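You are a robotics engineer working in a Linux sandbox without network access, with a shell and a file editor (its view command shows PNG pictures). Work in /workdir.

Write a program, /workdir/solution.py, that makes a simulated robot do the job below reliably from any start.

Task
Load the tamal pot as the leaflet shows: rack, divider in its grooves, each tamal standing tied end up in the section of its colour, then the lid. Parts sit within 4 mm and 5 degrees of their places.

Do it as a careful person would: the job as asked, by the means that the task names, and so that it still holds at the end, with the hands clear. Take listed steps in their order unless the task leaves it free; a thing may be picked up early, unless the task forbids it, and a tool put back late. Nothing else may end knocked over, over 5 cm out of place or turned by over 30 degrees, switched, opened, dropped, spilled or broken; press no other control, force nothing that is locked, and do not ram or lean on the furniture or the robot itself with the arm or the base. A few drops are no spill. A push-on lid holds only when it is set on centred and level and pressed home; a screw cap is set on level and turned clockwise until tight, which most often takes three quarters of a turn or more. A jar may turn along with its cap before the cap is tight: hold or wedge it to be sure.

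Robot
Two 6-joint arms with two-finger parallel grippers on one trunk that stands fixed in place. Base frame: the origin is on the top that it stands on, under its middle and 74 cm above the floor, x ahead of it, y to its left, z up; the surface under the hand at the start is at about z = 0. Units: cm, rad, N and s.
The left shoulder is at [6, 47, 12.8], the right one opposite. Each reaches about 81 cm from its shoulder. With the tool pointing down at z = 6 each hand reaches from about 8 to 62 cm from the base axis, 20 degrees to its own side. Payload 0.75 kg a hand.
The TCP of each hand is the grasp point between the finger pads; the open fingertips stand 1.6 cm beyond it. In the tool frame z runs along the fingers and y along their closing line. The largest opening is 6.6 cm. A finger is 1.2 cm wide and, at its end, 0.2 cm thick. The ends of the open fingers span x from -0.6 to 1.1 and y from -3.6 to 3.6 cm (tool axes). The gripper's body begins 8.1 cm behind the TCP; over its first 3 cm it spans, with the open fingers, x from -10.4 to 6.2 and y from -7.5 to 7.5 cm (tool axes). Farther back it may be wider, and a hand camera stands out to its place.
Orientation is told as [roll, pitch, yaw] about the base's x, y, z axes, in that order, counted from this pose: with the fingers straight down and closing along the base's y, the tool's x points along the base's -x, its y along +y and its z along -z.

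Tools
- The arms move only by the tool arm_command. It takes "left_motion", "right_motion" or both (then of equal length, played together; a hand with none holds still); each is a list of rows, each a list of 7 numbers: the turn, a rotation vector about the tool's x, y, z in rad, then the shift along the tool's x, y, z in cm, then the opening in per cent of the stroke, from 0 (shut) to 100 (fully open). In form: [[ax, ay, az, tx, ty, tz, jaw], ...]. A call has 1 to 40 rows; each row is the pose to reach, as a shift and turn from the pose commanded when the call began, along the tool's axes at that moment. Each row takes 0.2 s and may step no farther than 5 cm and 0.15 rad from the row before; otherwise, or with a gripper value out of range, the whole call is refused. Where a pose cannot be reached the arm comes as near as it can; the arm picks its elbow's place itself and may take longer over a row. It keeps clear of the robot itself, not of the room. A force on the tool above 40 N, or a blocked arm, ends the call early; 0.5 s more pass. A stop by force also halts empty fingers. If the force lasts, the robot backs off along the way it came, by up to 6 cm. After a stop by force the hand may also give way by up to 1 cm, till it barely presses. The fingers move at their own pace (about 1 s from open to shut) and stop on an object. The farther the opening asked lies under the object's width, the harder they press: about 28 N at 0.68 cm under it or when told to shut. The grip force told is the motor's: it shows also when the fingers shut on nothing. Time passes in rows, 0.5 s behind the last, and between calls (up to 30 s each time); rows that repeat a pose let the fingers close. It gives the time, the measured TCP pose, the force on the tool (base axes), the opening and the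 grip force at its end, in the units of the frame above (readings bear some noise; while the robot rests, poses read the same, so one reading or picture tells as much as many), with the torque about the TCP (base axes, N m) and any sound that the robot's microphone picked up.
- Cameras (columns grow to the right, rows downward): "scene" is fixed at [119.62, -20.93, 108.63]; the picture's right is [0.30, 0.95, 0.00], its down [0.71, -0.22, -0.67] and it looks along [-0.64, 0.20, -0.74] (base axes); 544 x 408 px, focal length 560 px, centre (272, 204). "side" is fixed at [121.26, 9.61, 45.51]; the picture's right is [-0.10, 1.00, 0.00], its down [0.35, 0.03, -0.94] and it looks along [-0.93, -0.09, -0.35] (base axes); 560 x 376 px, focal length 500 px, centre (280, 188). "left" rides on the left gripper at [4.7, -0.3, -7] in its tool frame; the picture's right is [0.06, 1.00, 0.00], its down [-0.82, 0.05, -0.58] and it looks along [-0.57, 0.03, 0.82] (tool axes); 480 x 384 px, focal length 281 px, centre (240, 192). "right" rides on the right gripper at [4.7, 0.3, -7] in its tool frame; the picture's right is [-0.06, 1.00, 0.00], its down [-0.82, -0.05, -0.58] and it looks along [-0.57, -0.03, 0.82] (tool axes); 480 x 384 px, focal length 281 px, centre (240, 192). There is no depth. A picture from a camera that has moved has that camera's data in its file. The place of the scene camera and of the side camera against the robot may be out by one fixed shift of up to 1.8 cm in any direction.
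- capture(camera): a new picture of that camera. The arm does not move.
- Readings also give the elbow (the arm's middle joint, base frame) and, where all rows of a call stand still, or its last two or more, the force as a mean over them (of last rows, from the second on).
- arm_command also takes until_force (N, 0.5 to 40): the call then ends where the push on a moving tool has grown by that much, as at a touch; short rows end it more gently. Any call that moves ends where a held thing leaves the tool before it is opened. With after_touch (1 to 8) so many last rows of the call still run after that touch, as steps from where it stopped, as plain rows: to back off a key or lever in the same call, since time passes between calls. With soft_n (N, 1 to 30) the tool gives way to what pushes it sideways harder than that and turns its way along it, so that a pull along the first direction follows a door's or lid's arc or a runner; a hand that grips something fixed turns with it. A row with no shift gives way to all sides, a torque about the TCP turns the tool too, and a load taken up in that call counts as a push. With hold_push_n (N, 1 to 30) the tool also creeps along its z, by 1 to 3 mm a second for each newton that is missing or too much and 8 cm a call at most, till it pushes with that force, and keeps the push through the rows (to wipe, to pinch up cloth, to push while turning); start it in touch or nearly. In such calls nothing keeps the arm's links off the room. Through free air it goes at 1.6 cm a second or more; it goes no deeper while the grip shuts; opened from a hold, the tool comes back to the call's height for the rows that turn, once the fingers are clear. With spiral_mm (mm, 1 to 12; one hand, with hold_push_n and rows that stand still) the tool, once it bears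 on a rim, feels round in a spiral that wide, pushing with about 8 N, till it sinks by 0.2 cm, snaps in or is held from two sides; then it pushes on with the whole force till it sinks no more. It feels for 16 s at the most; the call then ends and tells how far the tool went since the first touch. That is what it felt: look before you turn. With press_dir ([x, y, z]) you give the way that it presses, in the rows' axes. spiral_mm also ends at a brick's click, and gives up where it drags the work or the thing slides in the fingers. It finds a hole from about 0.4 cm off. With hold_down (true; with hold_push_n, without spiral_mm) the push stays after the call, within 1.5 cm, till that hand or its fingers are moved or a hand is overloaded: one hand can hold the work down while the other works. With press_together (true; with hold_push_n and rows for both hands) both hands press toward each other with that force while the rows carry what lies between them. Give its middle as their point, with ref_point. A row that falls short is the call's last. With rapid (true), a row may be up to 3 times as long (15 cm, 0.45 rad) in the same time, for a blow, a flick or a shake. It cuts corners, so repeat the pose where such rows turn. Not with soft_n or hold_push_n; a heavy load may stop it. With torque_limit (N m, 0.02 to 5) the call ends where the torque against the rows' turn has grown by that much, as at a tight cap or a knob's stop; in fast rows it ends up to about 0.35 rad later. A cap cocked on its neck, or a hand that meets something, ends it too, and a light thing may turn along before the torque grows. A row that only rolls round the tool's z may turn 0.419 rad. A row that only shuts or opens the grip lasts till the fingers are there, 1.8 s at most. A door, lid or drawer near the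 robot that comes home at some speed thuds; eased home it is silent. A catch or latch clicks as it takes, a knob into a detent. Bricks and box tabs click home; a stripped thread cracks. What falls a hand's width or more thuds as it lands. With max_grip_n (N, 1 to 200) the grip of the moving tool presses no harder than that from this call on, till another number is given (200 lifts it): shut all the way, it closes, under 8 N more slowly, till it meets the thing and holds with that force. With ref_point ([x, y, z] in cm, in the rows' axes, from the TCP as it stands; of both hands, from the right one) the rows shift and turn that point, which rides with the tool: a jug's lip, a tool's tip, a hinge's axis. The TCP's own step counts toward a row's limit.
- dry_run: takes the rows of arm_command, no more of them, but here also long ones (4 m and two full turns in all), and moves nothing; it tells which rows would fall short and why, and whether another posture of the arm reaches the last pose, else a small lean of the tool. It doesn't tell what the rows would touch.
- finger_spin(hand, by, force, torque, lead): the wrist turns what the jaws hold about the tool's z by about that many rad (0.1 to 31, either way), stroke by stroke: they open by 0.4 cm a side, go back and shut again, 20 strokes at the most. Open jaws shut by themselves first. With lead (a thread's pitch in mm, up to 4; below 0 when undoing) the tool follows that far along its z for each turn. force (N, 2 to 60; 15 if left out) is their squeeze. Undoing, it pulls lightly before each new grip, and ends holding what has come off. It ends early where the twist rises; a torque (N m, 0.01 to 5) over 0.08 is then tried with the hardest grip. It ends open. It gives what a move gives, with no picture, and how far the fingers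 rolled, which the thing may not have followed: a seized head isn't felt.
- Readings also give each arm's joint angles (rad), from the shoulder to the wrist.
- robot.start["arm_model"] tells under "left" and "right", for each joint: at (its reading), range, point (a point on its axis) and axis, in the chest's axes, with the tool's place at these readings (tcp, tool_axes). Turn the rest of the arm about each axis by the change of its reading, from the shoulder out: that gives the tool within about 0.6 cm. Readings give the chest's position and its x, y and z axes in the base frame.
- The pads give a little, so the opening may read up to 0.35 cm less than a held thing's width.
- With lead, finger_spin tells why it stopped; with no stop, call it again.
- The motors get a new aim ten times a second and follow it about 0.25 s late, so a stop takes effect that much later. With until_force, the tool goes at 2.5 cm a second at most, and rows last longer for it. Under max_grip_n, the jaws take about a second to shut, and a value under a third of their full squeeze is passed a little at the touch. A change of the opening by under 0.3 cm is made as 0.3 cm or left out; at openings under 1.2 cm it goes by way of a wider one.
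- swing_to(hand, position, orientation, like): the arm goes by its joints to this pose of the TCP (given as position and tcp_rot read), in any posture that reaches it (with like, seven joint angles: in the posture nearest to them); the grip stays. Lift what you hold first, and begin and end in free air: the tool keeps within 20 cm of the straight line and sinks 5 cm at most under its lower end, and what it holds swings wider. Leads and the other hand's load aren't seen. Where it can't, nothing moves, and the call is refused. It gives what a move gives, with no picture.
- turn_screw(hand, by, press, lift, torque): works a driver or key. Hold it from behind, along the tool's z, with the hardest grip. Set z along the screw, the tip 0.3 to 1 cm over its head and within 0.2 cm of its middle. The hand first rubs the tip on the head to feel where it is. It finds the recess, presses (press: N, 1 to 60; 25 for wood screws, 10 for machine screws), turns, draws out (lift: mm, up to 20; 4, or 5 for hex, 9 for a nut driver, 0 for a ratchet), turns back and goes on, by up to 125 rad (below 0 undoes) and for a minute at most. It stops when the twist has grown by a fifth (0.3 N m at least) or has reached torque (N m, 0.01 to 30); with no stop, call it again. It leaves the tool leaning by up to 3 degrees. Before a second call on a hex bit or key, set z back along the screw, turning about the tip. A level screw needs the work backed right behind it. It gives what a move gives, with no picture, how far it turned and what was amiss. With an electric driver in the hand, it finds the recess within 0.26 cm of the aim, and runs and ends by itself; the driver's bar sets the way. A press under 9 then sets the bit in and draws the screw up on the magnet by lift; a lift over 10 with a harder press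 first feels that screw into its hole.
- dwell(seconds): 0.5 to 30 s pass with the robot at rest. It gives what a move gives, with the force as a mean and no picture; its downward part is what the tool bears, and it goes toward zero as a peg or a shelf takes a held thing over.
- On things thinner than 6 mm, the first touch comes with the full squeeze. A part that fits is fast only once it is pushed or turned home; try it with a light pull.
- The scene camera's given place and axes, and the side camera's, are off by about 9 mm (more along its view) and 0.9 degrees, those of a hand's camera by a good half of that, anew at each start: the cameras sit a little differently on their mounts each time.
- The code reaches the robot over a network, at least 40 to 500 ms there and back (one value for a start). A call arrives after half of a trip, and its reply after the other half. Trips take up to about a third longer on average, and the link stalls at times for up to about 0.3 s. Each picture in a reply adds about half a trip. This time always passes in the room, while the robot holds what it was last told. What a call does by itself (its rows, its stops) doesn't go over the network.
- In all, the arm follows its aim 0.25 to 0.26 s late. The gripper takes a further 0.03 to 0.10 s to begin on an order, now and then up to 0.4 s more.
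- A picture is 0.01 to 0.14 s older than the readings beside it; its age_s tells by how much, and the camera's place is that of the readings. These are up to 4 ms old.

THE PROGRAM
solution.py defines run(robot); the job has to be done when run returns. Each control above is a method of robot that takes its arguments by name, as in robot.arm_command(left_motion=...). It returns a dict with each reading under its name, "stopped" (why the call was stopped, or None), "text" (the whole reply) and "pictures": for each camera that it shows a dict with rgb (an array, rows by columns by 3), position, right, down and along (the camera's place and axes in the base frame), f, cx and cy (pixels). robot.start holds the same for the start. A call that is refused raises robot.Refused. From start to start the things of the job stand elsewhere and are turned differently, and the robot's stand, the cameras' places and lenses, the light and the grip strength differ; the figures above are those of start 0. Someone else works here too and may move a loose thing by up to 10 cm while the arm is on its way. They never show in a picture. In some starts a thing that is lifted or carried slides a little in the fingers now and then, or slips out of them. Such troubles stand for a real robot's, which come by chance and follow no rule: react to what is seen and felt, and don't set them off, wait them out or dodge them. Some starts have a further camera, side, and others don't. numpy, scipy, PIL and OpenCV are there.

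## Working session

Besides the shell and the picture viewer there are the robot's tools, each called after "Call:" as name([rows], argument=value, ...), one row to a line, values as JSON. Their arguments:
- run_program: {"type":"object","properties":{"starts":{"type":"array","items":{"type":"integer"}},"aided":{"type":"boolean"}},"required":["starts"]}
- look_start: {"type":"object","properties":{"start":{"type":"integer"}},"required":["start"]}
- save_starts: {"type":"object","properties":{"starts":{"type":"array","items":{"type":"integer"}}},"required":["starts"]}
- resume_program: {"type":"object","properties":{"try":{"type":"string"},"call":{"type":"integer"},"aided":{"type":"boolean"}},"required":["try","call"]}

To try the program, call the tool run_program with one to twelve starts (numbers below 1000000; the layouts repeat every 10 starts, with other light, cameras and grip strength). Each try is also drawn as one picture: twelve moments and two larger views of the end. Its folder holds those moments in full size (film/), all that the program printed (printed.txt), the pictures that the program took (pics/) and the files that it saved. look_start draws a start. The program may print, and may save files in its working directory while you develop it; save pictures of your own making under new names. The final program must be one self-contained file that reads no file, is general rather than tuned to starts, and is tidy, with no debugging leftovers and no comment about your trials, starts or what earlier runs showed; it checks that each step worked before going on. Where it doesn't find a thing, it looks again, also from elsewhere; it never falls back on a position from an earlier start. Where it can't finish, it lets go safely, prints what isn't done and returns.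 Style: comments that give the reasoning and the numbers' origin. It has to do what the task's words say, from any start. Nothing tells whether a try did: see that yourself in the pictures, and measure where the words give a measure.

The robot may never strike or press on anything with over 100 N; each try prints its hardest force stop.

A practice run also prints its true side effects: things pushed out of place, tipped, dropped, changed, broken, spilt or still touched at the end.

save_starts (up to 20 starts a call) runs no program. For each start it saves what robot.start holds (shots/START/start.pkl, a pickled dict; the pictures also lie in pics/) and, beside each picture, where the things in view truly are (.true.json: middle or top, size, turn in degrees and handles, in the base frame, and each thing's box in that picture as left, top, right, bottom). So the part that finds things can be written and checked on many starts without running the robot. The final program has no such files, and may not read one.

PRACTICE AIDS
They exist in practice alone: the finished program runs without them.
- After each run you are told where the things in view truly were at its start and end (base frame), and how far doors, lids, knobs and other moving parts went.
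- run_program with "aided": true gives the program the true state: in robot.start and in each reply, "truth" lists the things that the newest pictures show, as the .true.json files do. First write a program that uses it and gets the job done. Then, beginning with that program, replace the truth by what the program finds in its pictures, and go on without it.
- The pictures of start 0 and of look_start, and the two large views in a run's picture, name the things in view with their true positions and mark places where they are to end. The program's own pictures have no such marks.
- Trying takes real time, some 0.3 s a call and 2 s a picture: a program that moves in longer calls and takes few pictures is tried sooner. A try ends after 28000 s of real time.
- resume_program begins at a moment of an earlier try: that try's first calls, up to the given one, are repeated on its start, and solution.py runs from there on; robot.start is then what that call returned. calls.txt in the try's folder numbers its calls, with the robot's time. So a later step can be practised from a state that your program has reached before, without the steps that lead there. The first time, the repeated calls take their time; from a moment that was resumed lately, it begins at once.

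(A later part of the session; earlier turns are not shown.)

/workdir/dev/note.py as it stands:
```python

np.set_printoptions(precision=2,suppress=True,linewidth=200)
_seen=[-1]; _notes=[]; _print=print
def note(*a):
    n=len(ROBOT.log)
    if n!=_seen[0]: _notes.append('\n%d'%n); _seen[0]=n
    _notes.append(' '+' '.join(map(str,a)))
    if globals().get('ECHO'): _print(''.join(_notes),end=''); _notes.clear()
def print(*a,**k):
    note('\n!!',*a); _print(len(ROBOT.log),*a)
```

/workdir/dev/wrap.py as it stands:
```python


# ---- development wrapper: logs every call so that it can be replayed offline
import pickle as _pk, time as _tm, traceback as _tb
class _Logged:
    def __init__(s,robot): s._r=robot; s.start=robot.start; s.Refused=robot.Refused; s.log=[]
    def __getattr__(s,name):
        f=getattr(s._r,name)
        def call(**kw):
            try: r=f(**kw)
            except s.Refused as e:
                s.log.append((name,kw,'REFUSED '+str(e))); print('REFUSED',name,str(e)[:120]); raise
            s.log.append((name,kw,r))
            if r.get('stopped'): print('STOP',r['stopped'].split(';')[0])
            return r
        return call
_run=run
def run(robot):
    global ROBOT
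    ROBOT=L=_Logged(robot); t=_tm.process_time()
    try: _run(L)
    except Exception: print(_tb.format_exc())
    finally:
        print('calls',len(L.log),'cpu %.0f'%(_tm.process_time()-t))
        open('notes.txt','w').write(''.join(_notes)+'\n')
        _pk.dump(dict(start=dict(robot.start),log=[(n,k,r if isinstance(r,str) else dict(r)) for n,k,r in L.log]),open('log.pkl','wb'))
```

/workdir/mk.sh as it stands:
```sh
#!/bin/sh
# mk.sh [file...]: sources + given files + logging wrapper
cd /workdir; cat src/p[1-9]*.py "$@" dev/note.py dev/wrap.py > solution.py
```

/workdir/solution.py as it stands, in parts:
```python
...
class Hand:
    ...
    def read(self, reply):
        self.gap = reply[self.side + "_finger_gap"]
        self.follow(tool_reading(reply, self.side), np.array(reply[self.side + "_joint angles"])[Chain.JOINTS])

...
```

```bash
cd /workdir && cat src/p8_job*
```

```text
# ---------------------------------------------------------------- the job

class Job(Scout):
    PATIENCE = 14       # steps in a row that bring no part home

    def __init__(self, robot):
        super().__init__(robot)
        self.batches = [[self.rack], [self.divider], *(self.tamales[k:k + 3] for k in (0, 3, 6)), [self.lid]]
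        self.done, self.surveyed = set(), False
        self.stirred = False    # whether the tamales in the pot need another look

    # ------------------------------------------------------------ taking and letting go

    def post_watcher(self, arm, part, hold, end, target):
        """A load hides its goal from its own hand's camera, so the other hand watches from the side."""
        poses = [(pose @ hold).shifted(rise * UP) for pose in (part.pose, end) for rise in (0, max(part.LIFT, 8))]
        angles = [q for q in map(arm.reach, poses) if q is not None] + [arm.hand.q]
        keep_off = np.vstack([arm.balls(q, part.OPENING) for q in angles] + [(*target + 7 * UP, 9)])
        return self.view(self.other(arm), target, 30, 30, 0, keep_off)

    def pick(self, arm, part, hold):
        """Close on a part and lift it. It is looked at again at each step, since it may have been moved."""
        arm.opening = part.opening(hold)
        self.travel(arm, part.hover(part.pose, hold))
        self.sure.discard(part)
        if not self.see(arm.look(), part):
            raise Failed(f"the {part.name} is no longer where it was")
        arm.settle(part.hover(part.pose, hold), part.PAD, 0.25)
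        arm.move(part.pose @ hold, speed=6.0)
        self.see(arm.look(), part)
        arm.settle(part.pose @ hold, part.PAD, 0.13, 5)
        gap = arm.grip(0.0, part.FORCE)
        note('|gap', gap)  #D
        if not part.GAPS[0] < gap < part.GAPS[1]:
            raise Failed(f"the fingers didn't close on the {part.name}")
        aside = 0 * UP if part.frame.parent or part in self.tamales else self.planner.sidestep(arm, part)
        arm.load, arm.load_gap, part.origin = part, gap, part.pose.shifted(aside)
        self.put(part, part.pose, spread_of(0.15, 1.5, 1.5), arm.hand)
        pinch = part.frame.local.inverse()(part.PAD)
        way = [1.2 * UP] * bool(aside.any()) + [aside + self.planner.lift(arm, part, arm.pose) * UP]
        arm.move(*map(arm.pose.shifted, way), speed=7.0)
        self.check_load(arm, [arm.look()])
        if norm(part.frame.local(pinch) - part.PAD) > 0.9:
            raise Failed(f"the {part.name} has slid too far to be carried")

    def check_load(self, arm, pictures):
        """A tamal may be hard to see down in the pot, but it keeps the fingers apart."""
        part = arm.load
        note('|gap', arm.hand.gap)  #D
        if not arm.holding:
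            raise Failed(f"the {part.name} has slipped out")
        if not self.see_load(arm, pictures) and not isinstance(part, Tamal):
            raise Failed(f"the {part.name} isn't seen in the fingers")

    def carrying(self, arm, pose):
        """The tool's pose that gives the load this pose."""
        return pose @ arm.load.frame.local.inverse()

    def let_go(self, arm, pose, parent=None):
        """Open, and draw the fingers up off the load, which comes to rest at that pose."""
        part, arm.load = arm.load, None
        self.put(part, pose, spread_of([0.2, 0.2, 0.1], 1, 2), parent)
        arm.grip(max(part.OPENING, arm.hand.gap + 1.15))
        arm.move(part.hover(pose, pose.inverse() @ arm.pose), speed=6.0)

    def set_down(self, arm, pose):
        """Bring the load to rest at a pose where nothing is in its way."""
        part = arm.load
        self.see_load(arm, [arm.look()])
        if norm((part.pose.t - pose.t)[:2]) > 1.5:
            tool = self.carrying(arm, pose)
            self.travel(arm, tool.shifted(self.planner.lift(arm, part, tool) * UP))
            self.see_load(arm, [arm.look()])
        for height in (2.5, -0.1):
            if part.pose.t[2] > pose.t[2] + height:
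                self.see(self.other(arm).look(), part)
                arm.settle(self.carrying(arm, pose).shifted((part.pose.t[2] - pose.t[2]) * UP), part.frame.local.t, 0.25, 2)
                arm.move(self.carrying(arm, pose).shifted(height * UP), speed=4.0, learn=False)
        self.let_go(arm, pose, self.pot.frame if self.over_pot(pose.t) else None)

    def free(self, arm):
        """Leave the hand empty, open and raised, whatever has gone wrong. A load goes back where it came from."""
        if arm.holding:
            with contextlib.suppress(Failed):
                self.set_down(arm, arm.load.origin)
        if arm.holding:
            with contextlib.suppress(Failed):
                arm.move(arm.pose.shifted((BOARD - arm.load.pose.t[2]) * UP), speed=3.0, learn=False, until_force=10)
        if arm.load:
            self.lose(arm.load)
            arm.load = None
        with contextlib.suppress(Failed):
            if arm.opening == 0:
                arm.grip(max(Tamal.OPENING, arm.hand.gap + 1.15))
            if arm.pose.t[2] < 16:
                arm.move(arm.pose.shifted(5 * UP), speed=6.0)

    # ------------------------------------------------------------ into the pot; poses are in the pot's frame

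    def watch(self, arm, entering=False):
        """Look at the load and the pot from both hands. Gives the load's pose."""
        pictures = [self.other(arm).look(), arm.look()]
        self.pot.frame.loosen(spread_of([0.03, 0.03, 0], 0, 0.2))
        if not any([self.see(picture, self.pot) for picture in pictures]) and entering:
            self.sure.discard(self.pot)
            raise Failed("the pot is no longer where it was")
        if arm.load is self.divider:
            self.rack.frame.loosen(spread_of([0.08, 0.08, 0], 0.2, 0.5))
            for picture in pictures:
                self.see(picture, self.rack)
        self.check_load(arm, pictures)
        pose = self.in_pot(arm.load)
        note('|at', pose.t, 'tilt', np.degrees(pose.R[:2, 2]), 'yaw %.1f' % pose.yaw, arm.reply[arm.side + '_force'])  #D
        return pose

    def loading(self, arm, pose):
        return self.carrying(arm, self.pot.pose @ pose)

    def staged(self, arm, seat, stage):
        """The load's pose at the end of a stage."""
        outward = -unit(seat.R @ arm.load.frame.local.inverse().t * [1, 1, 0])
        place = self.in_pot(self.rack)(Rack.HEIGHT * UP) if stage.on_post else seat.t
        return Pose(turn(np.cross(UP, outward) * np.radians(stage.tilt)) @ seat.R,
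                    place * [1, 1, 0] + stage.shift * outward + stage.height * UP)

    def sink(self, arm, start, end, circle):
        """Lower the load. Circling lets it find its way past an edge before it bears on it hard."""
        if circle:
            count, angles = int((start.t[2] - end.t[2]) / 0.05), [arm.hand.q]
            for k in range(1, count + 1):
                pose = start.toward(end, k / count).shifted(circle * min(1, k / 3, (count - k) / 3) * heading(55 * k))
                angles.append(arm.hand.angles_for(self.loading(arm, pose), angles[-1]))
                if angles[-1] is None:
                    raise Failed(f"the {arm.side} arm can't reach into the pot")
            arm.drive(angles[1:], learn=False)
            return
        # The arm gives 7 N for each cm that it is held up, so a long way down needs a guard.
        guard = dict(until_force=18) if start.t[2] - end.t[2] > 3 else {}
        for _ in range(3):
            arm.move(self.loading(arm, end), speed=5.0, learn=False, **guard)
            if abs(self.in_pot(arm.load).t[2] - end.t[2]) < 0.25:
                return

    def land(self, arm, seat):
        """Set the load down from just above its seat. True if it has come to rest there."""
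        part = arm.load
        arm.settle(self.loading(arm, self.staged(arm, seat, part.STAGES[-1])), part.frame.local.t, part.PLAY, 3)
        for _ in range(2):
            for _ in range(5):
                arm.move(self.loading(arm, seat), speed=3.0, learn=False)
                miss = self.in_pot(part).t - seat.t
                note('|land', miss)  #D
                if miss[2] < 0.15 and norm(miss[:2]) < part.PLAY:
                    break
            pose = self.watch(arm)
            if pose.t[2] > part.REST + 0.4 or pose.tilt > 4:
                return False
            if norm((pose.t - seat.t)[:2]) < part.PLAY + 0.06:
                break
        return True

    def insert(self, arm, seat):
        """Lower the load to its seat in stages; where it catches, draw back, level it and begin again."""
        part, entry = arm.load, arm.load.STAGES[0]
        self.travel(arm, self.loading(arm, self.staged(arm, seat, entry)))
        for attempt in range(part.ATTEMPTS):
            self.watch(arm, entering=True)
            start = self.staged(arm, seat, entry)
            arm.settle(self.loading(arm, start), part.frame.local.t, part.AIM)
            for stage in part.STAGES[1:]:
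                end = self.staged(arm, seat, stage)
                note('|to', end.t)  #D
                self.sink(arm, start, end, stage.circle * (1 + attempt / 10))
                pose, start = self.watch(arm) if stage.watched else self.in_pot(part), end
                if pose.t[2] > stage.height + 0.4 or (end.inverse() @ pose).tilt > 3:
                    break
            else:
                if self.land(arm, seat):
                    return
            note('|CAUGHT')  #D
            arm.move(arm.pose.shifted((entry.height - self.in_pot(part).t[2]) * UP), speed=4.0)
        raise Failed(f"the {part.name} doesn't go in")

    # ------------------------------------------------------------ the steps

    def load(self, part, plan):
        """Bring a part home, and see that it sits right once the fingers are off it."""
        _, arm, hold, seat = plan
        note('\n== %s risk %.1f %s yaw %.0f lean %.0f seat %.0f' % (part.name, plan.risk, arm.side, bearing((part.pose @ hold).R[:, 1]) - 90, 180 - hold.tilt, seat.yaw), part.pose.t)  #D
        if not self.see(self.post_watcher(arm, part, hold, self.pot.pose @ seat, self.pot.pose(12 * UP)), self.pot):
            self.sure.discard(self.pot)
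            raise Failed("the pot is no longer where it was")
        self.pick(arm, part, hold)
        self.stirred = part in self.tamales
        self.insert(arm, seat)
        pose = self.in_pot(part)
        self.let_go(arm, self.pot.pose @ Pose(turn_z(pose.yaw), (*pose.t[:2], part.REST)), self.pot.frame)
        seen = [self.see(picture, part) for picture in (self.other(arm).look(), arm.look())]
        pose = self.in_pot(part)
        note('|home', pose.t, 'tilt', np.degrees(pose.R[:2, 2]), 'yaw %.1f' % pose.yaw)  #D
        if not any(seen) or not part.is_home(pose):
            raise Failed(f"the {part.name} isn't seen to sit right")
        self.done.add(part)
        self.stirred = part in self.tamales and self.done.issuperset(self.tamales)

    def rescue(self, tamal):
        """Stand a tamal that can't go straight into the pot on a free spot of the board. False if it can't be had."""
        # The board has no hollows, so what lies between two things' places is on it.
        places = [self.pot.pose.t] + [(part.origin or part.pose).t for part in (self.rack, self.divider, self.lid) if part.frame]
        spots = [(a + b)[:2] / 2 for a, b in itertools.combinations_with_replacement(places, 2)]
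        risk, arm, hold, end = self.planner.rescue(tamal, spots, self.pot)
        if arm:
            note('\n== RESCUE %s risk %.1f %s lean %.0f at %.1f tool' % (tamal.name, risk, arm.side, 180 - hold.tilt, hold(tamal.PAD)[2]), (tamal.pose @ hold).R[:, 2], 'end', end.t, end.tilt, (end @ hold).R[:, 2])  #D
            self.post_watcher(arm, tamal, hold, end, end.t + 5 * UP)
            self.pick(arm, tamal, hold)
            self.set_down(arm, end)
        return bool(arm)

    def inspect(self):
        """See that the tamales in the pot still stand in their places; any other is to be done again."""
        unseen = self.done.intersection(self.tamales)
        for picture in self.views(self.pot.pose.t) if unseen else ():
            self.see(picture, self.pot)
            for tamal in [tamal for tamal in self.tamales if tamal in unseen]:
                tamal.frame.loosen(spread_of([0.1, 0.1, 0], 1, 0))
                if self.see(picture, tamal) and tamal.is_home(self.in_pot(tamal)):
                    unseen.remove(tamal)
            if not unseen:
                break
        self.done -= unseen
        self.sure -= unseen
        self.stirred = False

    def allot_slots(self, batch):
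        """Fill a row from far to near, so that the hand never passes low over the earlier ones."""
        section = self.pot.pose @ batch[0].section
        free = [slot for slot in Tamal.SLOTS if slot not in [tamal.slot for tamal in self.done.intersection(batch)]]
        for tamal in set(batch) - self.done:
            shoulder = self.nearest_arm(tamal.pose.t).chain.shoulder
            if tamal.frame.parent:
                tamal.slot = min(free, key=lambda slot: norm(section((*slot, 0)) - tamal.pose.t))
            else:
                tamal.slot = max(free, key=lambda slot: norm(section((*slot, 0)) - shoulder))

    def step(self):
        """Do the next thing that the leaflet's order and the present state call for."""
        if not self.surveyed:
            self.survey()
            self.surveyed = True
        self.glance()
        batch = next(batch for batch in self.batches if not self.done.issuperset(batch))
        waiting = [part for part in batch if part not in self.done]
        for thing in (self.pot, *waiting):
            if thing not in self.sure:
                self.find(thing)
        tamales = batch[0] in self.tamales
        if tamales:
            self.allot_slots(batch)
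        for part in waiting:
            if part.is_home(self.in_pot(part)):
                self.done.add(part)
                return
        strays = [part for part in waiting if tamales and (part.frame.parent or part.pose.tilt > 20)]
        if any(self.rescue(tamal) for tamal in strays):
            return
        if self.stirred:
            self.inspect()
            return
        plans = {part: self.planner.stance(part, part.pose, self.pot) for part in waiting if part not in strays}
        # One that has been handled before may stand less safely, so it goes first.
        part = min(plans, key=lambda part: plans[part].risk - 20 * bool(part.origin), default=None)
        if part and plans[part].arm:
            self.load(part, plans[part])
        elif not (tamales and any(self.rescue(tamal) for tamal in plans)):
            self.sure -= set(waiting)
            raise Failed(f"no arm can take the {waiting[0].name}")

    def work(self):
        idle = most = 0
        while self.lid not in self.done and idle < self.PATIENCE:
            try:
                self.step()
            except Failed as trouble:
                note('\nTROUBLE')  #D
                print(f"Beginning anew: {trouble}.")
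                for arm in self.arms:
                    self.free(arm)
            idle = 0 if len(self.done) > most else idle + 1
            most = max(most, len(self.done))

    def finish(self):
        """Take the hands away, and tell how far the job has got."""
        for arm in self.arms:
            self.free(arm)
            with contextlib.suppress(Failed):
                self.make_way(arm, self.pot.pose.t if self.pot.frame else self.WORK_AREA[0])
        undone = [part.name for batch in self.batches for part in batch if part not in self.done]
        print("Not in place: " + ", ".join(undone) + "." if undone else "The pot is loaded and closed.")


def run(robot):
    job = Job(robot)
    job.begin()
    try:
        job.work()
    except Missing as missing:
        print(f"Giving up: {missing}.")
    job.finish()
```

```bash
cd /workdir && cat src/p1_geom.py src/p2_state.py
```

```text
import collections
import contextlib
import functools
import itertools

import cv2
import numpy as np
from scipy import ndimage
from scipy.spatial.transform import Rotation

UP = np.array([0.0, 0.0, 1.0])
FINGERS_DOWN = np.diag([-1.0, 1.0, -1.0])   # the tool's axes at roll, pitch and yaw 0
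BOARD = 1.2                                 # height of the work board's top


class Failed(Exception):
    """A step did not work; it may be begun anew."""


class Missing(Exception):
    """A thing has been looked for everywhere in vain."""


# ---------------------------------------------------------------- geometry

def turn(v):
    """Rotation matrix of a rotation vector."""
    return cv2.Rodrigues(np.asarray(v, float))[0]


def turn_z(degrees):
    return turn(UP * np.radians(degrees))


def turn_vector(R):
    return Rotation.from_matrix(R).as_rotvec()


def heading(degrees):
    return turn_z(degrees)[:, 0]


def bearing(v):
    return np.degrees(np.arctan2(v[1], v[0]))


def wrap(degrees, period=360.0):
    return (degrees + period / 2) % period - period / 2


def norm(v):
    return np.linalg.norm(v, axis=-1)


def unit(v):
    return v / np.maximum(norm(v), 1e-9)[..., None]


class Pose:
    """Axes R (as columns) and origin t; a @ b chains two poses, a(points) maps points."""

    def __init__(self, R=np.eye(3), t=(0, 0, 0)):
        self.R, self.t = np.array(R, float), np.array(t, float)

    def __matmul__(self, other):
        return Pose(self.R @ other.R, self(other.t))

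    def __call__(self, points):
        return np.asarray(points, float) @ self.R.T + self.t

    def inverse(self):
        return Pose(self.R.T, -self.R.T @ self.t)

    def shifted(self, by):
        return Pose(self.R, self.t + by)

    def swung(self, by, point):
        """The pose turned by a rotation vector about a point of the room."""
        return Pose(t=point) @ Pose(turn(by)) @ self.shifted(-point)

    def toward(self, other, part):
        """The pose that part of the way to another."""
        return Pose(self.R @ turn(turn_vector(self.R.T @ other.R) * part), self.t + (other.t - self.t) * part)

    @property
    def yaw(self):
        return bearing(self.R[:, 0])

    @property
    def tilt(self):
        return np.degrees(np.arccos(np.clip(self.R[2, 2], -1, 1)))


def grid(*lines):
    """All points with one coordinate from each line."""
    return np.stack(np.meshgrid(*lines, indexing="ij"), axis=-1).reshape(-1, len(lines)).astype(float)


def passes(eye, points, balls, beyond=False):
    """Which sight lines to the points, or on beyond them, meet one of the balls (x, y, z, radius)."""
    along = unit(points - eye) @ (balls[:, :3] - eye).T
    meets = (norm(balls[:, :3] - eye) ** 2 - along ** 2 < balls[:, 3] ** 2) & (along > 0)
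    return np.any(meets & (beyond | (along < norm(points - eye)[:, None])), axis=1)


def nearest_rotation(M):
    u, _, vt = np.linalg.svd(M)
    return u @ vt


def tool_axes(yaw, lean):
    """Fingers down and leaning toward the heading yaw; the closing line stays level."""
    return turn_z(yaw) @ turn([0, -np.radians(lean), 0]) @ FINGERS_DOWN


def tool_reading(reply, side):
    R = Rotation.from_euler("xyz", reply[side + "_tcp_rot"]).as_matrix()
    return Pose(R @ FINGERS_DOWN, reply[side + "_position"])


class Chain:
    """An arm's six joints (the robot lists a seventh that never turns), from its own model."""
    JOINTS = [0, 1, 3, 4, 5, 6]

    def __init__(self, start, side):
        model = start["arm_model"][side]
        chest = Pose(nearest_rotation(np.array(start["chest axes"]).T), start["chest position"])
        self.at = np.array(model["at"])[self.JOINTS]
        self.low, self.high = np.array(model["range"])[self.JOINTS].T
        self.points = chest(np.array(model["point"])[self.JOINTS])
        self.axes = unit(np.array(model["axis"])[self.JOINTS] @ chest.R.T)
        self.tool = chest @ Pose(nearest_rotation(np.array(model["tool_axes"]).T), model["tcp"])
        self.shoulder, self.wrist = self.points[1], self.tool.inverse()(self.points[4])
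        self.length = norm(self.points[2] - self.points[1]) + norm(self.points[4] - self.points[2])

    def forward(self, q):
        """The tool's pose, and each joint's place and axis."""
        R, t = np.eye(3), np.zeros(3)
        points, axes = np.empty((6, 3)), np.empty((6, 3))
        for j in range(6):
            points[j], axes[j] = R @ self.points[j] + t, R @ self.axes[j]
            R = R @ turn(self.axes[j] * (q[j] - self.at[j]))
            t = points[j] - R @ self.points[j]
        return Pose(R, t) @ self.tool, points, axes

    def inverse(self, pose, q):
        """Joint angles near q that reach the pose, or None. A radian weighs as much as the hand's 20 cm."""
        for _ in range(30):
            now, points, axes = self.forward(q)
            miss = np.r_[pose.t - now.t, 20 * turn_vector(pose.R @ now.R.T)]
            if np.abs(miss).max() < 0.005:
                return q
            J = np.vstack([np.cross(axes, now.t - points).T, 20 * axes.T])
            step = np.linalg.solve(J.T @ J + 0.2 * np.eye(6), J.T @ miss)
            q = np.clip(q + step * min(1, 0.5 / np.abs(step).max()), self.low, self.high)
        return None


# ---------------------------------------------------------------- what is known, and how well

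class Belief:
    """One Gaussian over all unknowns: the joints' errors, the cameras' seats and the things' poses.

    Every picture refines it (an iterated Kalman filter), so looking at a thing of known shape
    both finds that thing and calibrates the arm that carries the camera.
    """

    def __init__(self):
        self.x, self.P = np.zeros(0), np.zeros((0, 0))

    def add(self, spread):
        block = slice(len(self.x), len(self.x) + len(spread))
        self.x, self.P = np.pad(self.x, (0, len(spread))), np.pad(self.P, (0, len(spread)))
        self.forget(block, spread)
        return block

    def forget(self, block, spread):
        self.x[block], self.P[block], self.P[:, block] = 0, 0, 0
        self.P[block, block] = np.diag(np.square(spread))

    def fade(self, block, keep, spread):
        """Let a block drift: it keeps that share of its value and tends toward the given spread."""
        self.x[block] *= keep
        self.P[block] *= keep
        self.P[:, block] *= keep
        self.P[block, block] += np.diag(np.square(spread)) * (1 - keep ** 2)


def spread_of(shift, tilt, yaw):
    """Spreads of a pose from cm (one number, or x, y and z) and degrees."""
    return np.r_[np.broadcast_to(shift, 3), np.radians([tilt, tilt, yaw])]


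class Frame:
    """An uncertain pose in the room, or on its parent: a hand or another frame."""

    def __init__(self, belief, pose, spread, parent=None):
        self.belief, self.block = belief, belief.add(spread)
        self.seat(pose, spread, parent)

    def seat(self, pose, spread, parent=None):
        self.guess, self.parent = pose, parent
        self.belief.forget(self.block, spread)

    def reorient(self, R, spread):
        """Take these axes, and keep what is known of the place."""
        self.guess = Pose(R, self.guess.t)
        self.belief.forget(slice(self.block.start + 3, self.block.stop), spread[3:])

    def loosen(self, spread):
        self.belief.P[self.block, self.block] += np.diag(np.square(spread))

    @property
    def local(self):
        x = self.belief.x[self.block]
        return Pose(turn(x[3:]) @ self.guess.R, self.guess.t + x[:3])

    @property
    def pose(self):
        return self.locate()[0]

    def locate(self):
        """The pose in the room, and the twist (turn, shift at the origin) that each unknown gives it."""
        above, twists = self.parent.locate() if self.parent else (Pose(), np.zeros((6, len(self.belief.x))))
        pose = above @ self.local
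        twists[:, self.block] = np.block([[np.zeros((3, 3)), above.R], [above.R, np.cross(pose.t, above.R.T).T]])
        return pose, twists


class Hand:
    """Where a hand truly is, given its motors' readings q.

    The tool lies up to 6 degrees from where it is read. That is modelled per joint as a fixed
    offset, a sag that grows with the weight's lever, and a rest that holds only near one posture.
    """
    OFFSET = np.radians([1.0, 1.5, 1.5, 2.0, 2.0, 2.0])
    SAG = np.radians([0.01, 0.02, 0.03, 0.08, 0.08, 0.01])      # per cm of lever
    REST = np.radians([0.12, 0.15, 0.2, 0.4, 0.4, 0.3])

    def __init__(self, belief, start, side):
        self.belief, self.side, self.chain = belief, side, Chain(start, side)
        self.offset, self.sag, self.rest = (belief.add(s) for s in (self.OFFSET, self.SAG, self.REST))
        self.q = self.chain.at
        self.read(start)
        self.mount = tool_reading(start, side).inverse() @ camera_reading(start["pictures"][side])
        # The camera sits about 3.3 mm and a third of a degree off its given place, in each axis.
        self.camera = Frame(belief, self.mount, spread_of(0.35, 0.35, 0.35), self)

    def read(self, reply):
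        self.gap = reply[self.side + "_finger_gap"]
        self.follow(tool_reading(reply, self.side), np.array(reply[self.side + "_joint angles"])[Chain.JOINTS])

    def follow(self, tool, q):
        """Take the angles from the tool's reading, which has more digits than theirs."""
        exact = self.chain.inverse(tool, q)
        q = q if exact is None else exact
        self.belief.fade(self.rest, np.exp(-norm(q - self.q) / 2.0), self.REST)
        self.q = q

    def levers(self, q):
        """Gravity's lever about each joint; the weight is taken to lie at the last joint."""
        _, points, axes = self.chain.forward(q)
        return np.sum(np.cross(points[5] - points, -UP) * axes, axis=1)

    def errors(self, q):
        x = self.belief.x
        return x[self.offset] + x[self.sag] * self.levers(q) + x[self.rest]

    def locate(self):
        pose, points, axes = self.chain.forward(self.q + self.errors(self.q))
        per_joint = np.vstack([axes.T, np.cross(points, axes).T])
        twists = np.zeros((6, len(self.belief.x)))
        twists[:, self.offset] = twists[:, self.rest] = per_joint
        twists[:, self.sag] = per_joint * self.levers(self.q)
        return pose, twists

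    @property
    def pose(self):
        return self.locate()[0]

    def angles_for(self, pose, near):
        """The motor readings at which the tool truly has this pose, or None."""
        q = self.chain.inverse(pose, near)
        return None if q is None else q - self.errors(q - self.errors(q))


def camera_reading(data):
    return Pose(nearest_rotation(np.array([data["right"], data["down"], data["along"]]).T), data["position"])
```

```bash
cd /workdir && cat src/p3_shapes.py
```

```text
# ---------------------------------------------------------------- the things' shapes

# How a piece of outline shows. For the steps, "inside" is the side away from its outward vector.
# A husk has an edge and patches of its colour; for these two, the colour's number is added.
ANY, DARK, BRIGHT, REDDISH, GREENISH, LINE, HUSK_EDGE, DOT, HUSK = 0, 1, 2, 3, 4, 5, 6, 9, 10
COLOURS = ("green", "red", "pink")          # the leaflet's order; also anticlockwise round the pot


class Outline:
    """Points of a thing's outline with their tangent, outward vector, kind and the curve they belong to."""

    def __init__(self, curves):
        self.points, self.tangents, self.outward = (
            np.vstack([np.broadcast_to(c[k], c[0].shape) for c in curves]) for k in range(3))
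        self.kind = np.concatenate([np.full(len(c[0]), c[3]) for c in curves])
        self.curve = np.concatenate([np.full(len(c[0]), i) for i, c in enumerate(curves)])

    def keep(self, mask):
        for name, value in vars(self).items():
            setattr(self, name, value[mask])
        return self


def ring(radius, z, angles):
    a = np.radians(angles)
    return np.c_[radius * np.cos(a), radius * np.sin(a), np.full(len(a), z)]


def arc(radius, z, count, out, up, kind, start=0.0, end=360.0):
    """A level arc; its outward vector has the parts out (radial) and up."""
    angles = start + (end - start) * (np.arange(count) + 0.5) / count
    return ring(radius, z, angles), ring(1, 0, angles + 90), ring(out, up, angles), kind


def stroke(a, b, count, outward, kind):
    a, b = np.array(a, float), np.array(b, float)
    return a + (b - a) * (np.arange(count)[:, None] + 0.5) / count, b - a, np.array(outward, float), kind


def dots(points, kind=DOT):
    return np.array(points, float), np.array([1.0, 0, 0]), np.array([0, 1.0, 0]), kind


def flanks(eye, radius, low, high, count, kind):
    """The two sides of an upright cylinder, as seen from the eye."""
    half = np.degrees(np.arccos(min(1.0, radius / norm(eye[:2]))))
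    sides = [heading(bearing(eye) + sign * half) for sign in (-1, 1)]
    return [stroke(radius * s + low * UP, radius * s + high * UP, count, s, kind) for s in sides]


def facing(eye, radius):
    """The span of bearings in which the outer side of an upright cylinder faces the eye."""
    half = np.degrees(np.arccos(min(1.0, radius / norm(eye[:2]))))
    return bearing(eye) - half, bearing(eye) + half


class Thing:
    """A thing of known shape. Its origin is the middle of its foot.

    Its dimensions were measured once from hand-camera pictures; where it stands is never assumed.
    TUBES (radius, bottom, top), DISCS (radius, height) and PLATES (bearing, length, height) lie
    just inside its surface and tell what it hides from view. BULK (x, y, top, radius) lists
    upright cylinders that cover it, for the arms to avoid.
    """
    TUBES = DISCS = PLATES = BULK = ()
    SYMMETRY = 0.0          # the turn after which it looks the same; 0 for a round thing
    SPAN = 7.0              # how far out the marks lie that show its turn
    GIRTH = 6.0             # two things' middles stand at least the sum of this apart
    GROUND = BOARD
    ROUGH = 0.04            # how far its true outline strays from the one drawn here
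    SCORE, SHARE = 0.3, 0.45    # the least that a true sighting reaches in the search and in the fit

    def __init__(self, name):
        self.name, self.frame = name, None
        self.origin = None      # the pose that it was last taken from

    @property
    def pose(self):
        return self.frame.pose

    def cylinders(self, pose):
        """Upright cylinders in the room that cover it at that pose."""
        bulk = np.array(self.BULK)
        return np.c_[pose(bulk[:, :3]) + UP * bulk[:, 3:] * np.sin(np.radians(pose.tilt)), bulk[:, 3]]

    def first_hit(self, eye, rays):
        """At what multiple of each ray from the eye this thing is met; infinite where it is missed."""
        first = np.full(len(rays), np.inf)

        def meet(s, within):
            s = np.nan_to_num(s, nan=-1.0, posinf=-1.0, neginf=-1.0)
            np.minimum(first, s, out=first, where=(s > 0) & within(eye + s[:, None] * rays))

        with np.errstate(divide="ignore", invalid="ignore"):
            for radius, low, high in self.TUBES:
                a, b = np.sum(rays[:, :2] ** 2, axis=1), rays[:, :2] @ eye[:2]
                root = np.sqrt(b ** 2 - a * (eye[:2] @ eye[:2] - radius ** 2))
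                for s in ((-b - root) / a, (-b + root) / a):
                    meet(s, lambda at: (at[:, 2] > low) & (at[:, 2] < high))
            for radius, z in self.DISCS:
                meet((z - eye[2]) / rays[:, 2], lambda at: norm(at[:, :2]) < radius)
            for angle, length, high in self.PLATES:
                along, across = heading(angle), heading(angle + 90)
                meet(-(eye @ across) / (rays @ across),
                     lambda at: (at @ along > 0) & (at @ along < length) & (at[:, 2] > 0) & (at[:, 2] < high))
        return first

    def hides(self, eye, points):
        return (1 - self.first_hit(eye, points - eye)) * norm(points - eye) > 0.3


# A step on the way into the pot: the height of the part's foot in the pot's frame, its shift (cm) and
# tilt (degrees) away from the fingers, the radius of its circling, whether it is counted from the
# rack's post instead of the seat, and whether the cameras check it.
Stage = collections.namedtuple("Stage", "height shift tilt circle on_post watched", defaults=(0, 0, 0, False, True))


class Part(Thing):
    """A thing that goes into the pot, and how it is handled."""
    PINCH = HOLD_YAW = None     # the point between the pads, and the hand's heading, in its own frame
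    HOLD_TURNS = range(0, 360, 15)      # turns of that grip which are as good
    LEANS = (15, 25, 35, 45)    # of the hand, the best first
    GAPS = OPENING = None       # the fingers' least and greatest gap on it, and their gap on the way there and back
    FORCE = 200.0               # no limit
    HOVER, LIFT = 4.5, 2.5      # straight down onto it from above its top, and straight up with it
    STAGES = ()                 # the first is clear of all in the way, the last just above its seat
    ATTEMPTS = 10               # at going through them, before it is put back
    REST = None                 # its foot's height in the pot's frame when it is home
    AIM, PLAY = 0.18, 0.22      # how near to its line it is brought before it sinks, and before the fingers open
    PAD = np.array([0.4, 0.0, 0.4])     # the point of the tool's frame that is brought to PINCH: the pads' middle

    def hold(self, turned, lean, pinch):
        R = tool_axes(self.HOLD_YAW, lean)
        return Pose(turn_z(turned)) @ Pose(R, pinch - R @ self.PAD)

    def holds(self):
        """Tool poses in its frame, each with its cost."""
        for turned, (rank, lean) in itertools.product(self.HOLD_TURNS, enumerate(self.LEANS)):
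            yield self.hold(turned, lean, self.PINCH), 0.1 * rank

    def hover(self, pose, hold):
        """The tool's pose drawn up from a hold, in the plane of its fingers, till their tips are above the part."""
        tool = pose @ hold
        way = UP - tool.R[:, 1] * tool.R[2, 1]
        return tool.shifted(way / way[2] * max(self.HOVER, self.cylinders(pose)[:, 2].max() + 2.4 - tool.t[2]))

    def opening(self, hold):
        return self.OPENING

    def seats(self, yaw, hold):
        """Its right poses in the pot's frame, for a part that now has that yaw there."""
        return [Pose(turn_z(yaw + by), self.REST * UP) for by in (0, -60, 60)]

    def is_home(self, pose):
        """The task allows 4 mm and 5 degrees; a little is left for the measuring error."""
        return norm(pose.t[:2]) < 0.34 and abs(pose.t[2] - self.REST) < 0.3 and pose.tilt < 3


class Pot(Thing):
    """x points to the middle of the green band; the grooves lie midway between the bands."""
    SYMMETRY = 360.0
    HEIGHT, BEAD, BEAD_Z, FLOOR = 11.5, 8.93, 11.44, 0.4
    BAND_R, BAND_LOW, BAND_HIGH, BAND_HALF = 8.49, 9.05, 11.29, 45.1
    TUBES = ((8.65, 0.0, 11.5),)
    BULK = [(*p, 1.0) for p in ring(9.4, 11.6, np.arange(0, 360, 10))] + [(x, y, 10.5, 2) for x in (-2, 2) for y in (-10, 10)]

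    def outline(self, eye):
        curves = [arc(self.BEAD, self.BEAD_Z, 60, 1, 0, ANY)]
        for k, colour in enumerate(COLOURS):
            kind = GREENISH if colour == "green" else REDDISH
            start, end = 120 * k - self.BAND_HALF, 120 * k + self.BAND_HALF
            curves += [arc(self.BAND_R, self.BAND_HIGH, 18, 0, 1, kind, start, end),
                       arc(self.BAND_R, self.BAND_LOW, 18, 0, -1, kind, start, end)]
            for angle, side in ((start, -90), (end, 90)):
                at = self.BAND_R * heading(angle)
                curves.append(stroke(at + (self.BAND_LOW + 0.3) * UP, at + (self.BAND_HIGH - 0.3) * UP, 4,
                                     heading(angle + side), kind))
        outline = Outline(curves)
        # A band shows only from well inside its wall's plane.
        square_on = np.sum(unit(eye - outline.points) * -unit(outline.points * [1, 1, 0]), axis=1) > 0.15
        return outline.keep(square_on | (outline.curve == 0))


class Rack(Part):
    SYMMETRY = 60.0
    DECK, RADIUS, POST, HEIGHT = 2.64, 7.78, 0.4, 12.5
    HOLES = (2.17, 4.19, 6.21)      # rings of 6, 12 and 18
    TUBES, DISCS = ((0.38, 2.6, 12.4),), ((7.6, 2.55),)
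    BULK = ((0, 0, DECK, RADIUS), (0, 0, HEIGHT, POST))
    PINCH, HOLD_YAW, GAPS, OPENING = (0, 0, 11.0), 0, (0.5, 0.95), 3.2
    STAGES, REST, PLAY = (Stage(12.8), Stage(6.5), Stage(1.4)), Pot.FLOOR, 0.13

    def outline(self, eye):
        holes = [ring(r, self.DECK, np.arange(0, 360, 60 / (k + 1))) for k, r in enumerate(self.HOLES)]
        return Outline([dots(np.vstack(holes)), arc(self.RADIUS, self.DECK, 30, 1, 0, ANY)]
                       + flanks(eye, self.POST, 6.0, self.HEIGHT - 0.5, 6, ANY))


class Divider(Part):
    """x runs along a vane."""
    SYMMETRY, GIRTH = 120.0, 2.0
    LENGTH, VANE, HUB, HEIGHT = 8.46, 7.4, 0.88, 9.2
    TUBES, PLATES = ((0.8, 0.0, 9.15),), tuple((a, 8.35, 7.3) for a in (0, 120, 240))
    BULK = [(0, 0, HEIGHT, HUB)] + [(*p, 0.6) for r in range(2, 9) for p in ring(r, 7.4, (0, 120, 240))]
    # Flat pads on a vane fix its turn, which the round hub would not.
    PINCH, HOLD_YAW, HOLD_TURNS, LEANS = (2.3, 0, 6.7), 180, (0, 120, 240), (25, 30, 20, 35, 15)
    GAPS, OPENING = (0.04, 0.35), 2.2
    # The hub meets the post at 12.9, the vanes meet the rim at 11.5 and the grooves at 9.95, each with about
    # 1.2 mm of play, which is the arm's own scatter. It circles onto the post and into the grooves. At the
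    # rim it dips the two far vanes in first, leans them on the wall, and so brings the near one in.
    STAGES = (Stage(13.8, -0.04, on_post=True), Stage(12.35, -0.04, circle=0.1, on_post=True),
              Stage(12.2, -0.25, 4, watched=False), Stage(11.25, -0.25, 4), Stage(11.25, 0.3, 4, watched=False),
              Stage(10.7, 0.15), Stage(9.0, circle=0.1), Stage(4.2))
    REST, AIM = Pot.FLOOR + Rack.DECK, 0.09

    def seats(self, yaw, hold):
        return [Pose(turn_z(groove), self.REST * UP) for groove in (60, 180, 300)]

    def is_home(self, pose):
        return super().is_home(pose) and abs(wrap(pose.yaw - 60, 120)) < 3

    def outline(self, eye):
        curves = [dots([self.HEIGHT * UP]), arc(self.HUB, self.HEIGHT, 10, 1, 0, BRIGHT)]
        curves += flanks(eye, self.HUB, self.VANE + 0.2, self.HEIGHT - 0.3, 3, ANY)
        for angle in (0, 120, 240):
            way, across = heading(angle), heading(angle + 90)
            face = 0.1 * across * np.sign(eye @ across)
            tip = self.LENGTH * way
            curves += [stroke(1.2 * way + self.VANE * UP, tip + self.VANE * UP, 12, across, LINE),
                       stroke(tip + 0.3 * UP, tip + (self.VANE - 0.3) * UP, 8, way, ANY),
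                       stroke(way + face, tip + face, 8, -UP, ANY)]
        return Outline(curves)


class Lid(Part):
    FLANGE, FLANGE_Z, FOOT, SHOULDER, SHOULDER_Z = 8.82, 1.17, 8.14, 7.61, 4.08
    KNOB, KNOB_LOW, HEIGHT = 1.48, 6.12, 7.42
    TUBES, DISCS = ((7.8, 1.2, 2.5), (7.5, 2.5, 4.0), (1.2, 6.2, 7.3)), ((7.5, 3.95), (4.0, 5.0), (1.2, 7.3))
    BULK = ((0, 0, SHOULDER_Z + 0.4, FLANGE), (0, 0, 5.4, 5.5), (0, 0, HEIGHT, KNOB))
    # A flat hand reaches far with the upper arm held high.
    PINCH, HOLD_YAW, LEANS, GAPS, OPENING = (0, 0, 6.8), 0, (50, 55, 45, 60, 35, 25), (2.55, 3.4), 5.0
    STAGES, REST = (Stage(14.8), Stage(12.2)), 10.53

    def outline(self, eye):
        near = facing(eye, self.KNOB)
        return Outline([arc(self.FLANGE, self.FLANGE_Z, 48, 1, 0, ANY),
                        arc(self.FOOT, self.FLANGE_Z, 48, 1, 0, ANY),
                        arc(self.SHOULDER, self.SHOULDER_Z, 48, 1, 0, ANY),
                        arc(self.KNOB, self.KNOB_LOW, 8, 1, -1, DARK, *near),
                        arc(self.KNOB, self.HEIGHT, 10, 1, 1, DARK, near[1], near[0] + 360)]
                       + flanks(eye, self.KNOB, self.KNOB_LOW + 0.2, self.HEIGHT - 0.2, 3, DARK))


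class Tamal(Part):
    """x runs along the wider side. All sections are rounded boxes of the same proportions."""
    SYMMETRY, SPAN, GIRTH, ROUGH, SCORE, SHARE = 180.0, 0.5, 1.3, 0.09, 0.22, 0.38
    HEIGHT, FRILL, TIE, TIE_Z, SLIM = 10.1, 1.05, 0.85, 9.0, np.array([1.0, 0.85, 1.0])
    PROFILE = ((0.0, 1.5), (0.8, 1.66), (2.5, 1.7), (4.5, 1.65), (6.0, 1.6), (7.0, 1.48), (7.6, 1.34), (8.8, 0.87))
    POCKET = 2.0            # how deep it stands in the tray
    TUBES, DISCS = ((1.25, 0.3, 6.8), (0.7, 6.8, 10.0)), ((1.05, 10.1), (1.2, 6.6))
    BULK = [(0, 0, z, 1.7) for z in (1.5, 3.5, 5.5, 7.5)] + [(0, 0, 10.3, 1.35)]
    # The fingertips take its shoulder across the wider side, which leaves room for its neighbours in
    # a row. The force stays below the 7 N that dent food.
    PINCH, PAD = (0, 0, 8.25), np.array([0.45, 0.0, 1.25])
    HOLD_YAW, HOLD_TURNS, LEANS = 90, (0, 180), (15, 20, 10, 25, 30, 0, 35)
    GAPS, OPENING, FORCE, HOVER, LIFT = (1.7, 3.8), 3.8, 6.5, 3.5, 11.5
    STAGES, ATTEMPTS, REST = (Stage(14.6), Stage(4.3)), 2, Divider.REST
    # The leaflet's row of three, from the section's middle line; about 5 mm from each other and the vanes.
    SLOTS = ((4.62, -3.42), (3.9, 0.0), (4.62, 3.42))

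    def __init__(self, colour):
        super().__init__(colour + " tamal")
        self.colour, self.number = colour, COLOURS.index(colour)
        self.section, self.slot = Pose(turn_z(120 * self.number)), None
        # The body's skin as a grid, by height and bearing, from PROFILE's heights and half widths.
        z = np.linspace(0, self.PROFILE[-1][0], 15)[:, None, None]
        section = ring(1, 0, np.arange(0, 360, 12))
        section *= self.SLIM * np.sum(np.abs(section) ** 2.6, axis=1, keepdims=True) ** (-1 / 2.6)
        self.skin = np.interp(z, *np.array(self.PROFILE).T) * section + z * UP
        self.normals = unit(np.cross(np.roll(self.skin, -1, 1) - np.roll(self.skin, 1, 1), np.gradient(self.skin, axis=0)))

    def holds(self):
        yield from super().holds()
        # It is round enough to be taken at any turn, if need be.
        for turned, lean in itertools.product(range(0, 360, 30), (0, 15, 30, -15)):
            yield self.hold(turned, lean, self.PINCH), 6.0

    def rescue_holds(self):
        """Holds from all sides, with the fingertips well past its axis; its ends have to stay clear of the palm."""
        for turned, lean, height in itertools.product(range(0, 360, 45), range(-165, 181, 15), (8.25, 6.5, 4.5, 2.0)):
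            hold = self.hold(turned, lean, height * UP) @ Pose(t=0.45 * UP)
            if hold.inverse()([0 * UP, self.HEIGHT * UP])[:, 2].min() > -4.8:
                yield hold, 1.0 * (turned % 180 > 0) + abs(height - 6) / 2

    def opening(self, hold):
        """The body is wider than the shoulder."""
        return self.OPENING if hold(self.PAD)[2] > 7.5 else self.OPENING + 1.2

    def seats(self, yaw, hold):
        """The fingers open across the row."""
        return [self.section @ Pose(turn_z(by - bearing(hold.R[:, 1])), (*self.slot, self.REST)) for by in (0, 180)]

    def is_home(self, pose):
        miss = self.section.inverse()(pose.t) - (*self.slot, self.REST)
        return norm(miss[:2]) < 0.7 and abs(miss[2]) < 0.7 and pose.tilt < 6

    def outline(self, eye):
        skin, normals, edge = self.skin, self.normals, HUSK_EDGE + self.number
        square = np.sum(normals * (eye - skin), axis=-1)
        # The flanks lie where the skin turns away from the eye: going round it, or, seen end on, along it.
        curves = []
        for axis, sign in ((1, 1), (1, -1), (0, np.sign(eye[2]))):
            next_skin, next_normals, next_square = (np.roll(a, -1, axis) for a in (skin, normals, square))
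            crossing = (sign * square < 0) & (sign * next_square >= 0)
            crossing[-1] &= bool(axis)
            part = (square[crossing] / (square - next_square)[crossing])[:, None]
            points = skin[crossing] + part * (next_skin - skin)[crossing]
            outward = normals[crossing] + part * (next_normals - normals)[crossing]
            curves.append((points, np.cross(outward, eye - points), outward, edge))
        rim, near = square[0] * np.sign(eye[2]) > 0.3 * norm(eye), bearing(eye)
        curves.append((skin[0, rim], np.cross(normals[0, rim], UP), normals[0, rim] - UP, edge))
        for points, *rest in (arc(self.FRILL, self.HEIGHT, 12, 1, 1, edge),
                              arc(self.TIE, self.TIE_Z, 10, 0, 1, edge, near - 55, near + 55),
                              arc(self.TIE, self.TIE_Z + 0.27, 8, 0, -1, edge, near - 50, near + 50)):
            curves.append((points * self.SLIM, *rest))
        shown = square[2:-2, ::3] > 0.3 * square[2:-2].max(axis=1, keepdims=True).clip(0)
        curves.append(dots(skin[2:-2, ::3][shown][::2], HUSK + self.number))
        outline = Outline(curves)
        # The frill's edge doesn't show against the tamal's own husk.
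        lost = (outline.curve == 4) & self.hides(eye, outline.points + 12 * unit(outline.points - eye))
        # Unless it is in a hand or in the pot, the tray may hide its foot.
        return outline.keep(~lost & (bool(self.frame and self.frame.parent) | (outline.points[:, 2] > self.POCKET)))


class Leaflet(Thing):
    """An A3 sheet that leans back from its lower edge; x points out of its face. It is only to be avoided."""
    SYMMETRY, SPAN, GIRTH, GROUND, ROUGH = 360.0, 21.0, 0.0, 0.0, 0.6
    TOP = np.array([-13.5, 0.0, 26.5])
    # Its drawings are dark ovals: place across and up the sheet, half width, half height.
    DRAWINGS = ([(y, 22.0, 2.5, 3.0) for y in (-15, -5, 5, 15)] + [(y, 13.2, 2.5, 3.0) for y in (-15, -5, 5)]
                + [(-10, 5.0, 3.1, 3.8), (10, 4.7, 3.4, 3.4)])
    BULK = [(-13.5 * k / 5, y, 26.5 * k / 5 + 1.0, 2.0) for k in range(1, 6) for y in range(-21, 22, 3)]

    def outline(self, eye):
        sheet = np.array([[0, 1, 0], unit(self.TOP), [0, 0, 0]])
        left, right = -self.SPAN * sheet[0], self.SPAN * sheet[0]
        curves = [stroke(left + self.TOP, right + self.TOP, 12, self.TOP, BRIGHT)]
        curves += [stroke(end, end + self.TOP, 8, end, BRIGHT) for end in (left, right)]
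        points, tangents, outward, _ = arc(1, 0, 6, 1, 0, DARK)
        for across, up, width, height in self.DRAWINGS:
            curves.append(((points * [width, height, 0] + [across, up, 0]) @ sheet, tangents @ sheet, outward @ sheet, DARK))
        outline = Outline(curves)
        return outline.keep(np.full(len(outline.points), unit(eye) @ np.cross(sheet[0], sheet[1]) > 0.35))


class Fingers(Thing):
    """The fingers' outline in the tool's frame: the hand camera's yardstick for its own seat."""
    # Corners of the finger at +y, with y from its gripping face: the tip's two ends, then points up
    # the edge on the camera's side and up the far edge.
    TIP_NEAR, TIP_FAR, EDGE_NEAR, EDGE_FAR = (0.96, 0.0, 1.5), (-0.02, 0.0, 1.5), (1.61, 1.55, -1.5), (-1.62, 0.44, -2.9)
    TIP_THICK = 0.17

    def __init__(self, hand):
        super().__init__("fingers")
        self.frame = hand

    def corners(self, points, side):
        return (np.array(points, float) + [0, self.frame.gap / 2, 0]) * [1, side, 1]

    def outline(self, eye):
        curves = []
        for side in (-1, 1):
            near, far, up_near, up_far = self.corners([self.TIP_NEAR, self.TIP_FAR, self.EDGE_NEAR, self.EDGE_FAR], side)
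            curves += [stroke(near + [0, side * self.TIP_THICK, 0], up_near, 14, (1, 0, 1), DARK),
                       stroke(near, far, 5, (0, -side, 0), DARK), stroke(far, up_far, 14, (0, -side, 0), DARK)]
        return Outline(curves)

    def solids(self):
        """Convex pieces that cover what the camera sees of the fingers."""
        blade = [self.TIP_NEAR, self.TIP_FAR, (0.96, 0.2, 1.5), (2.1, 2.7, -3.6), (2.1, 0.5, -3.6),
                 (-3.6, 0.9, -8.0), (-3.6, 6.0, -8.0), (0.0, 6.0, -6.0)]
        knuckle = [(x, y, z) for x, z in ((2.75, -3.3), (3.1, -4.6), (0.0, -7.5)) for y in (0.55, 4.0)]
        return [self.corners(piece, side) for piece in (blade, knuckle) for side in (-1, 1)]
```

```bash
cd /workdir && ./mk.sh && python -c "import ast;ast.parse(open('solution.py').read())"
```

```text
(no output)
```

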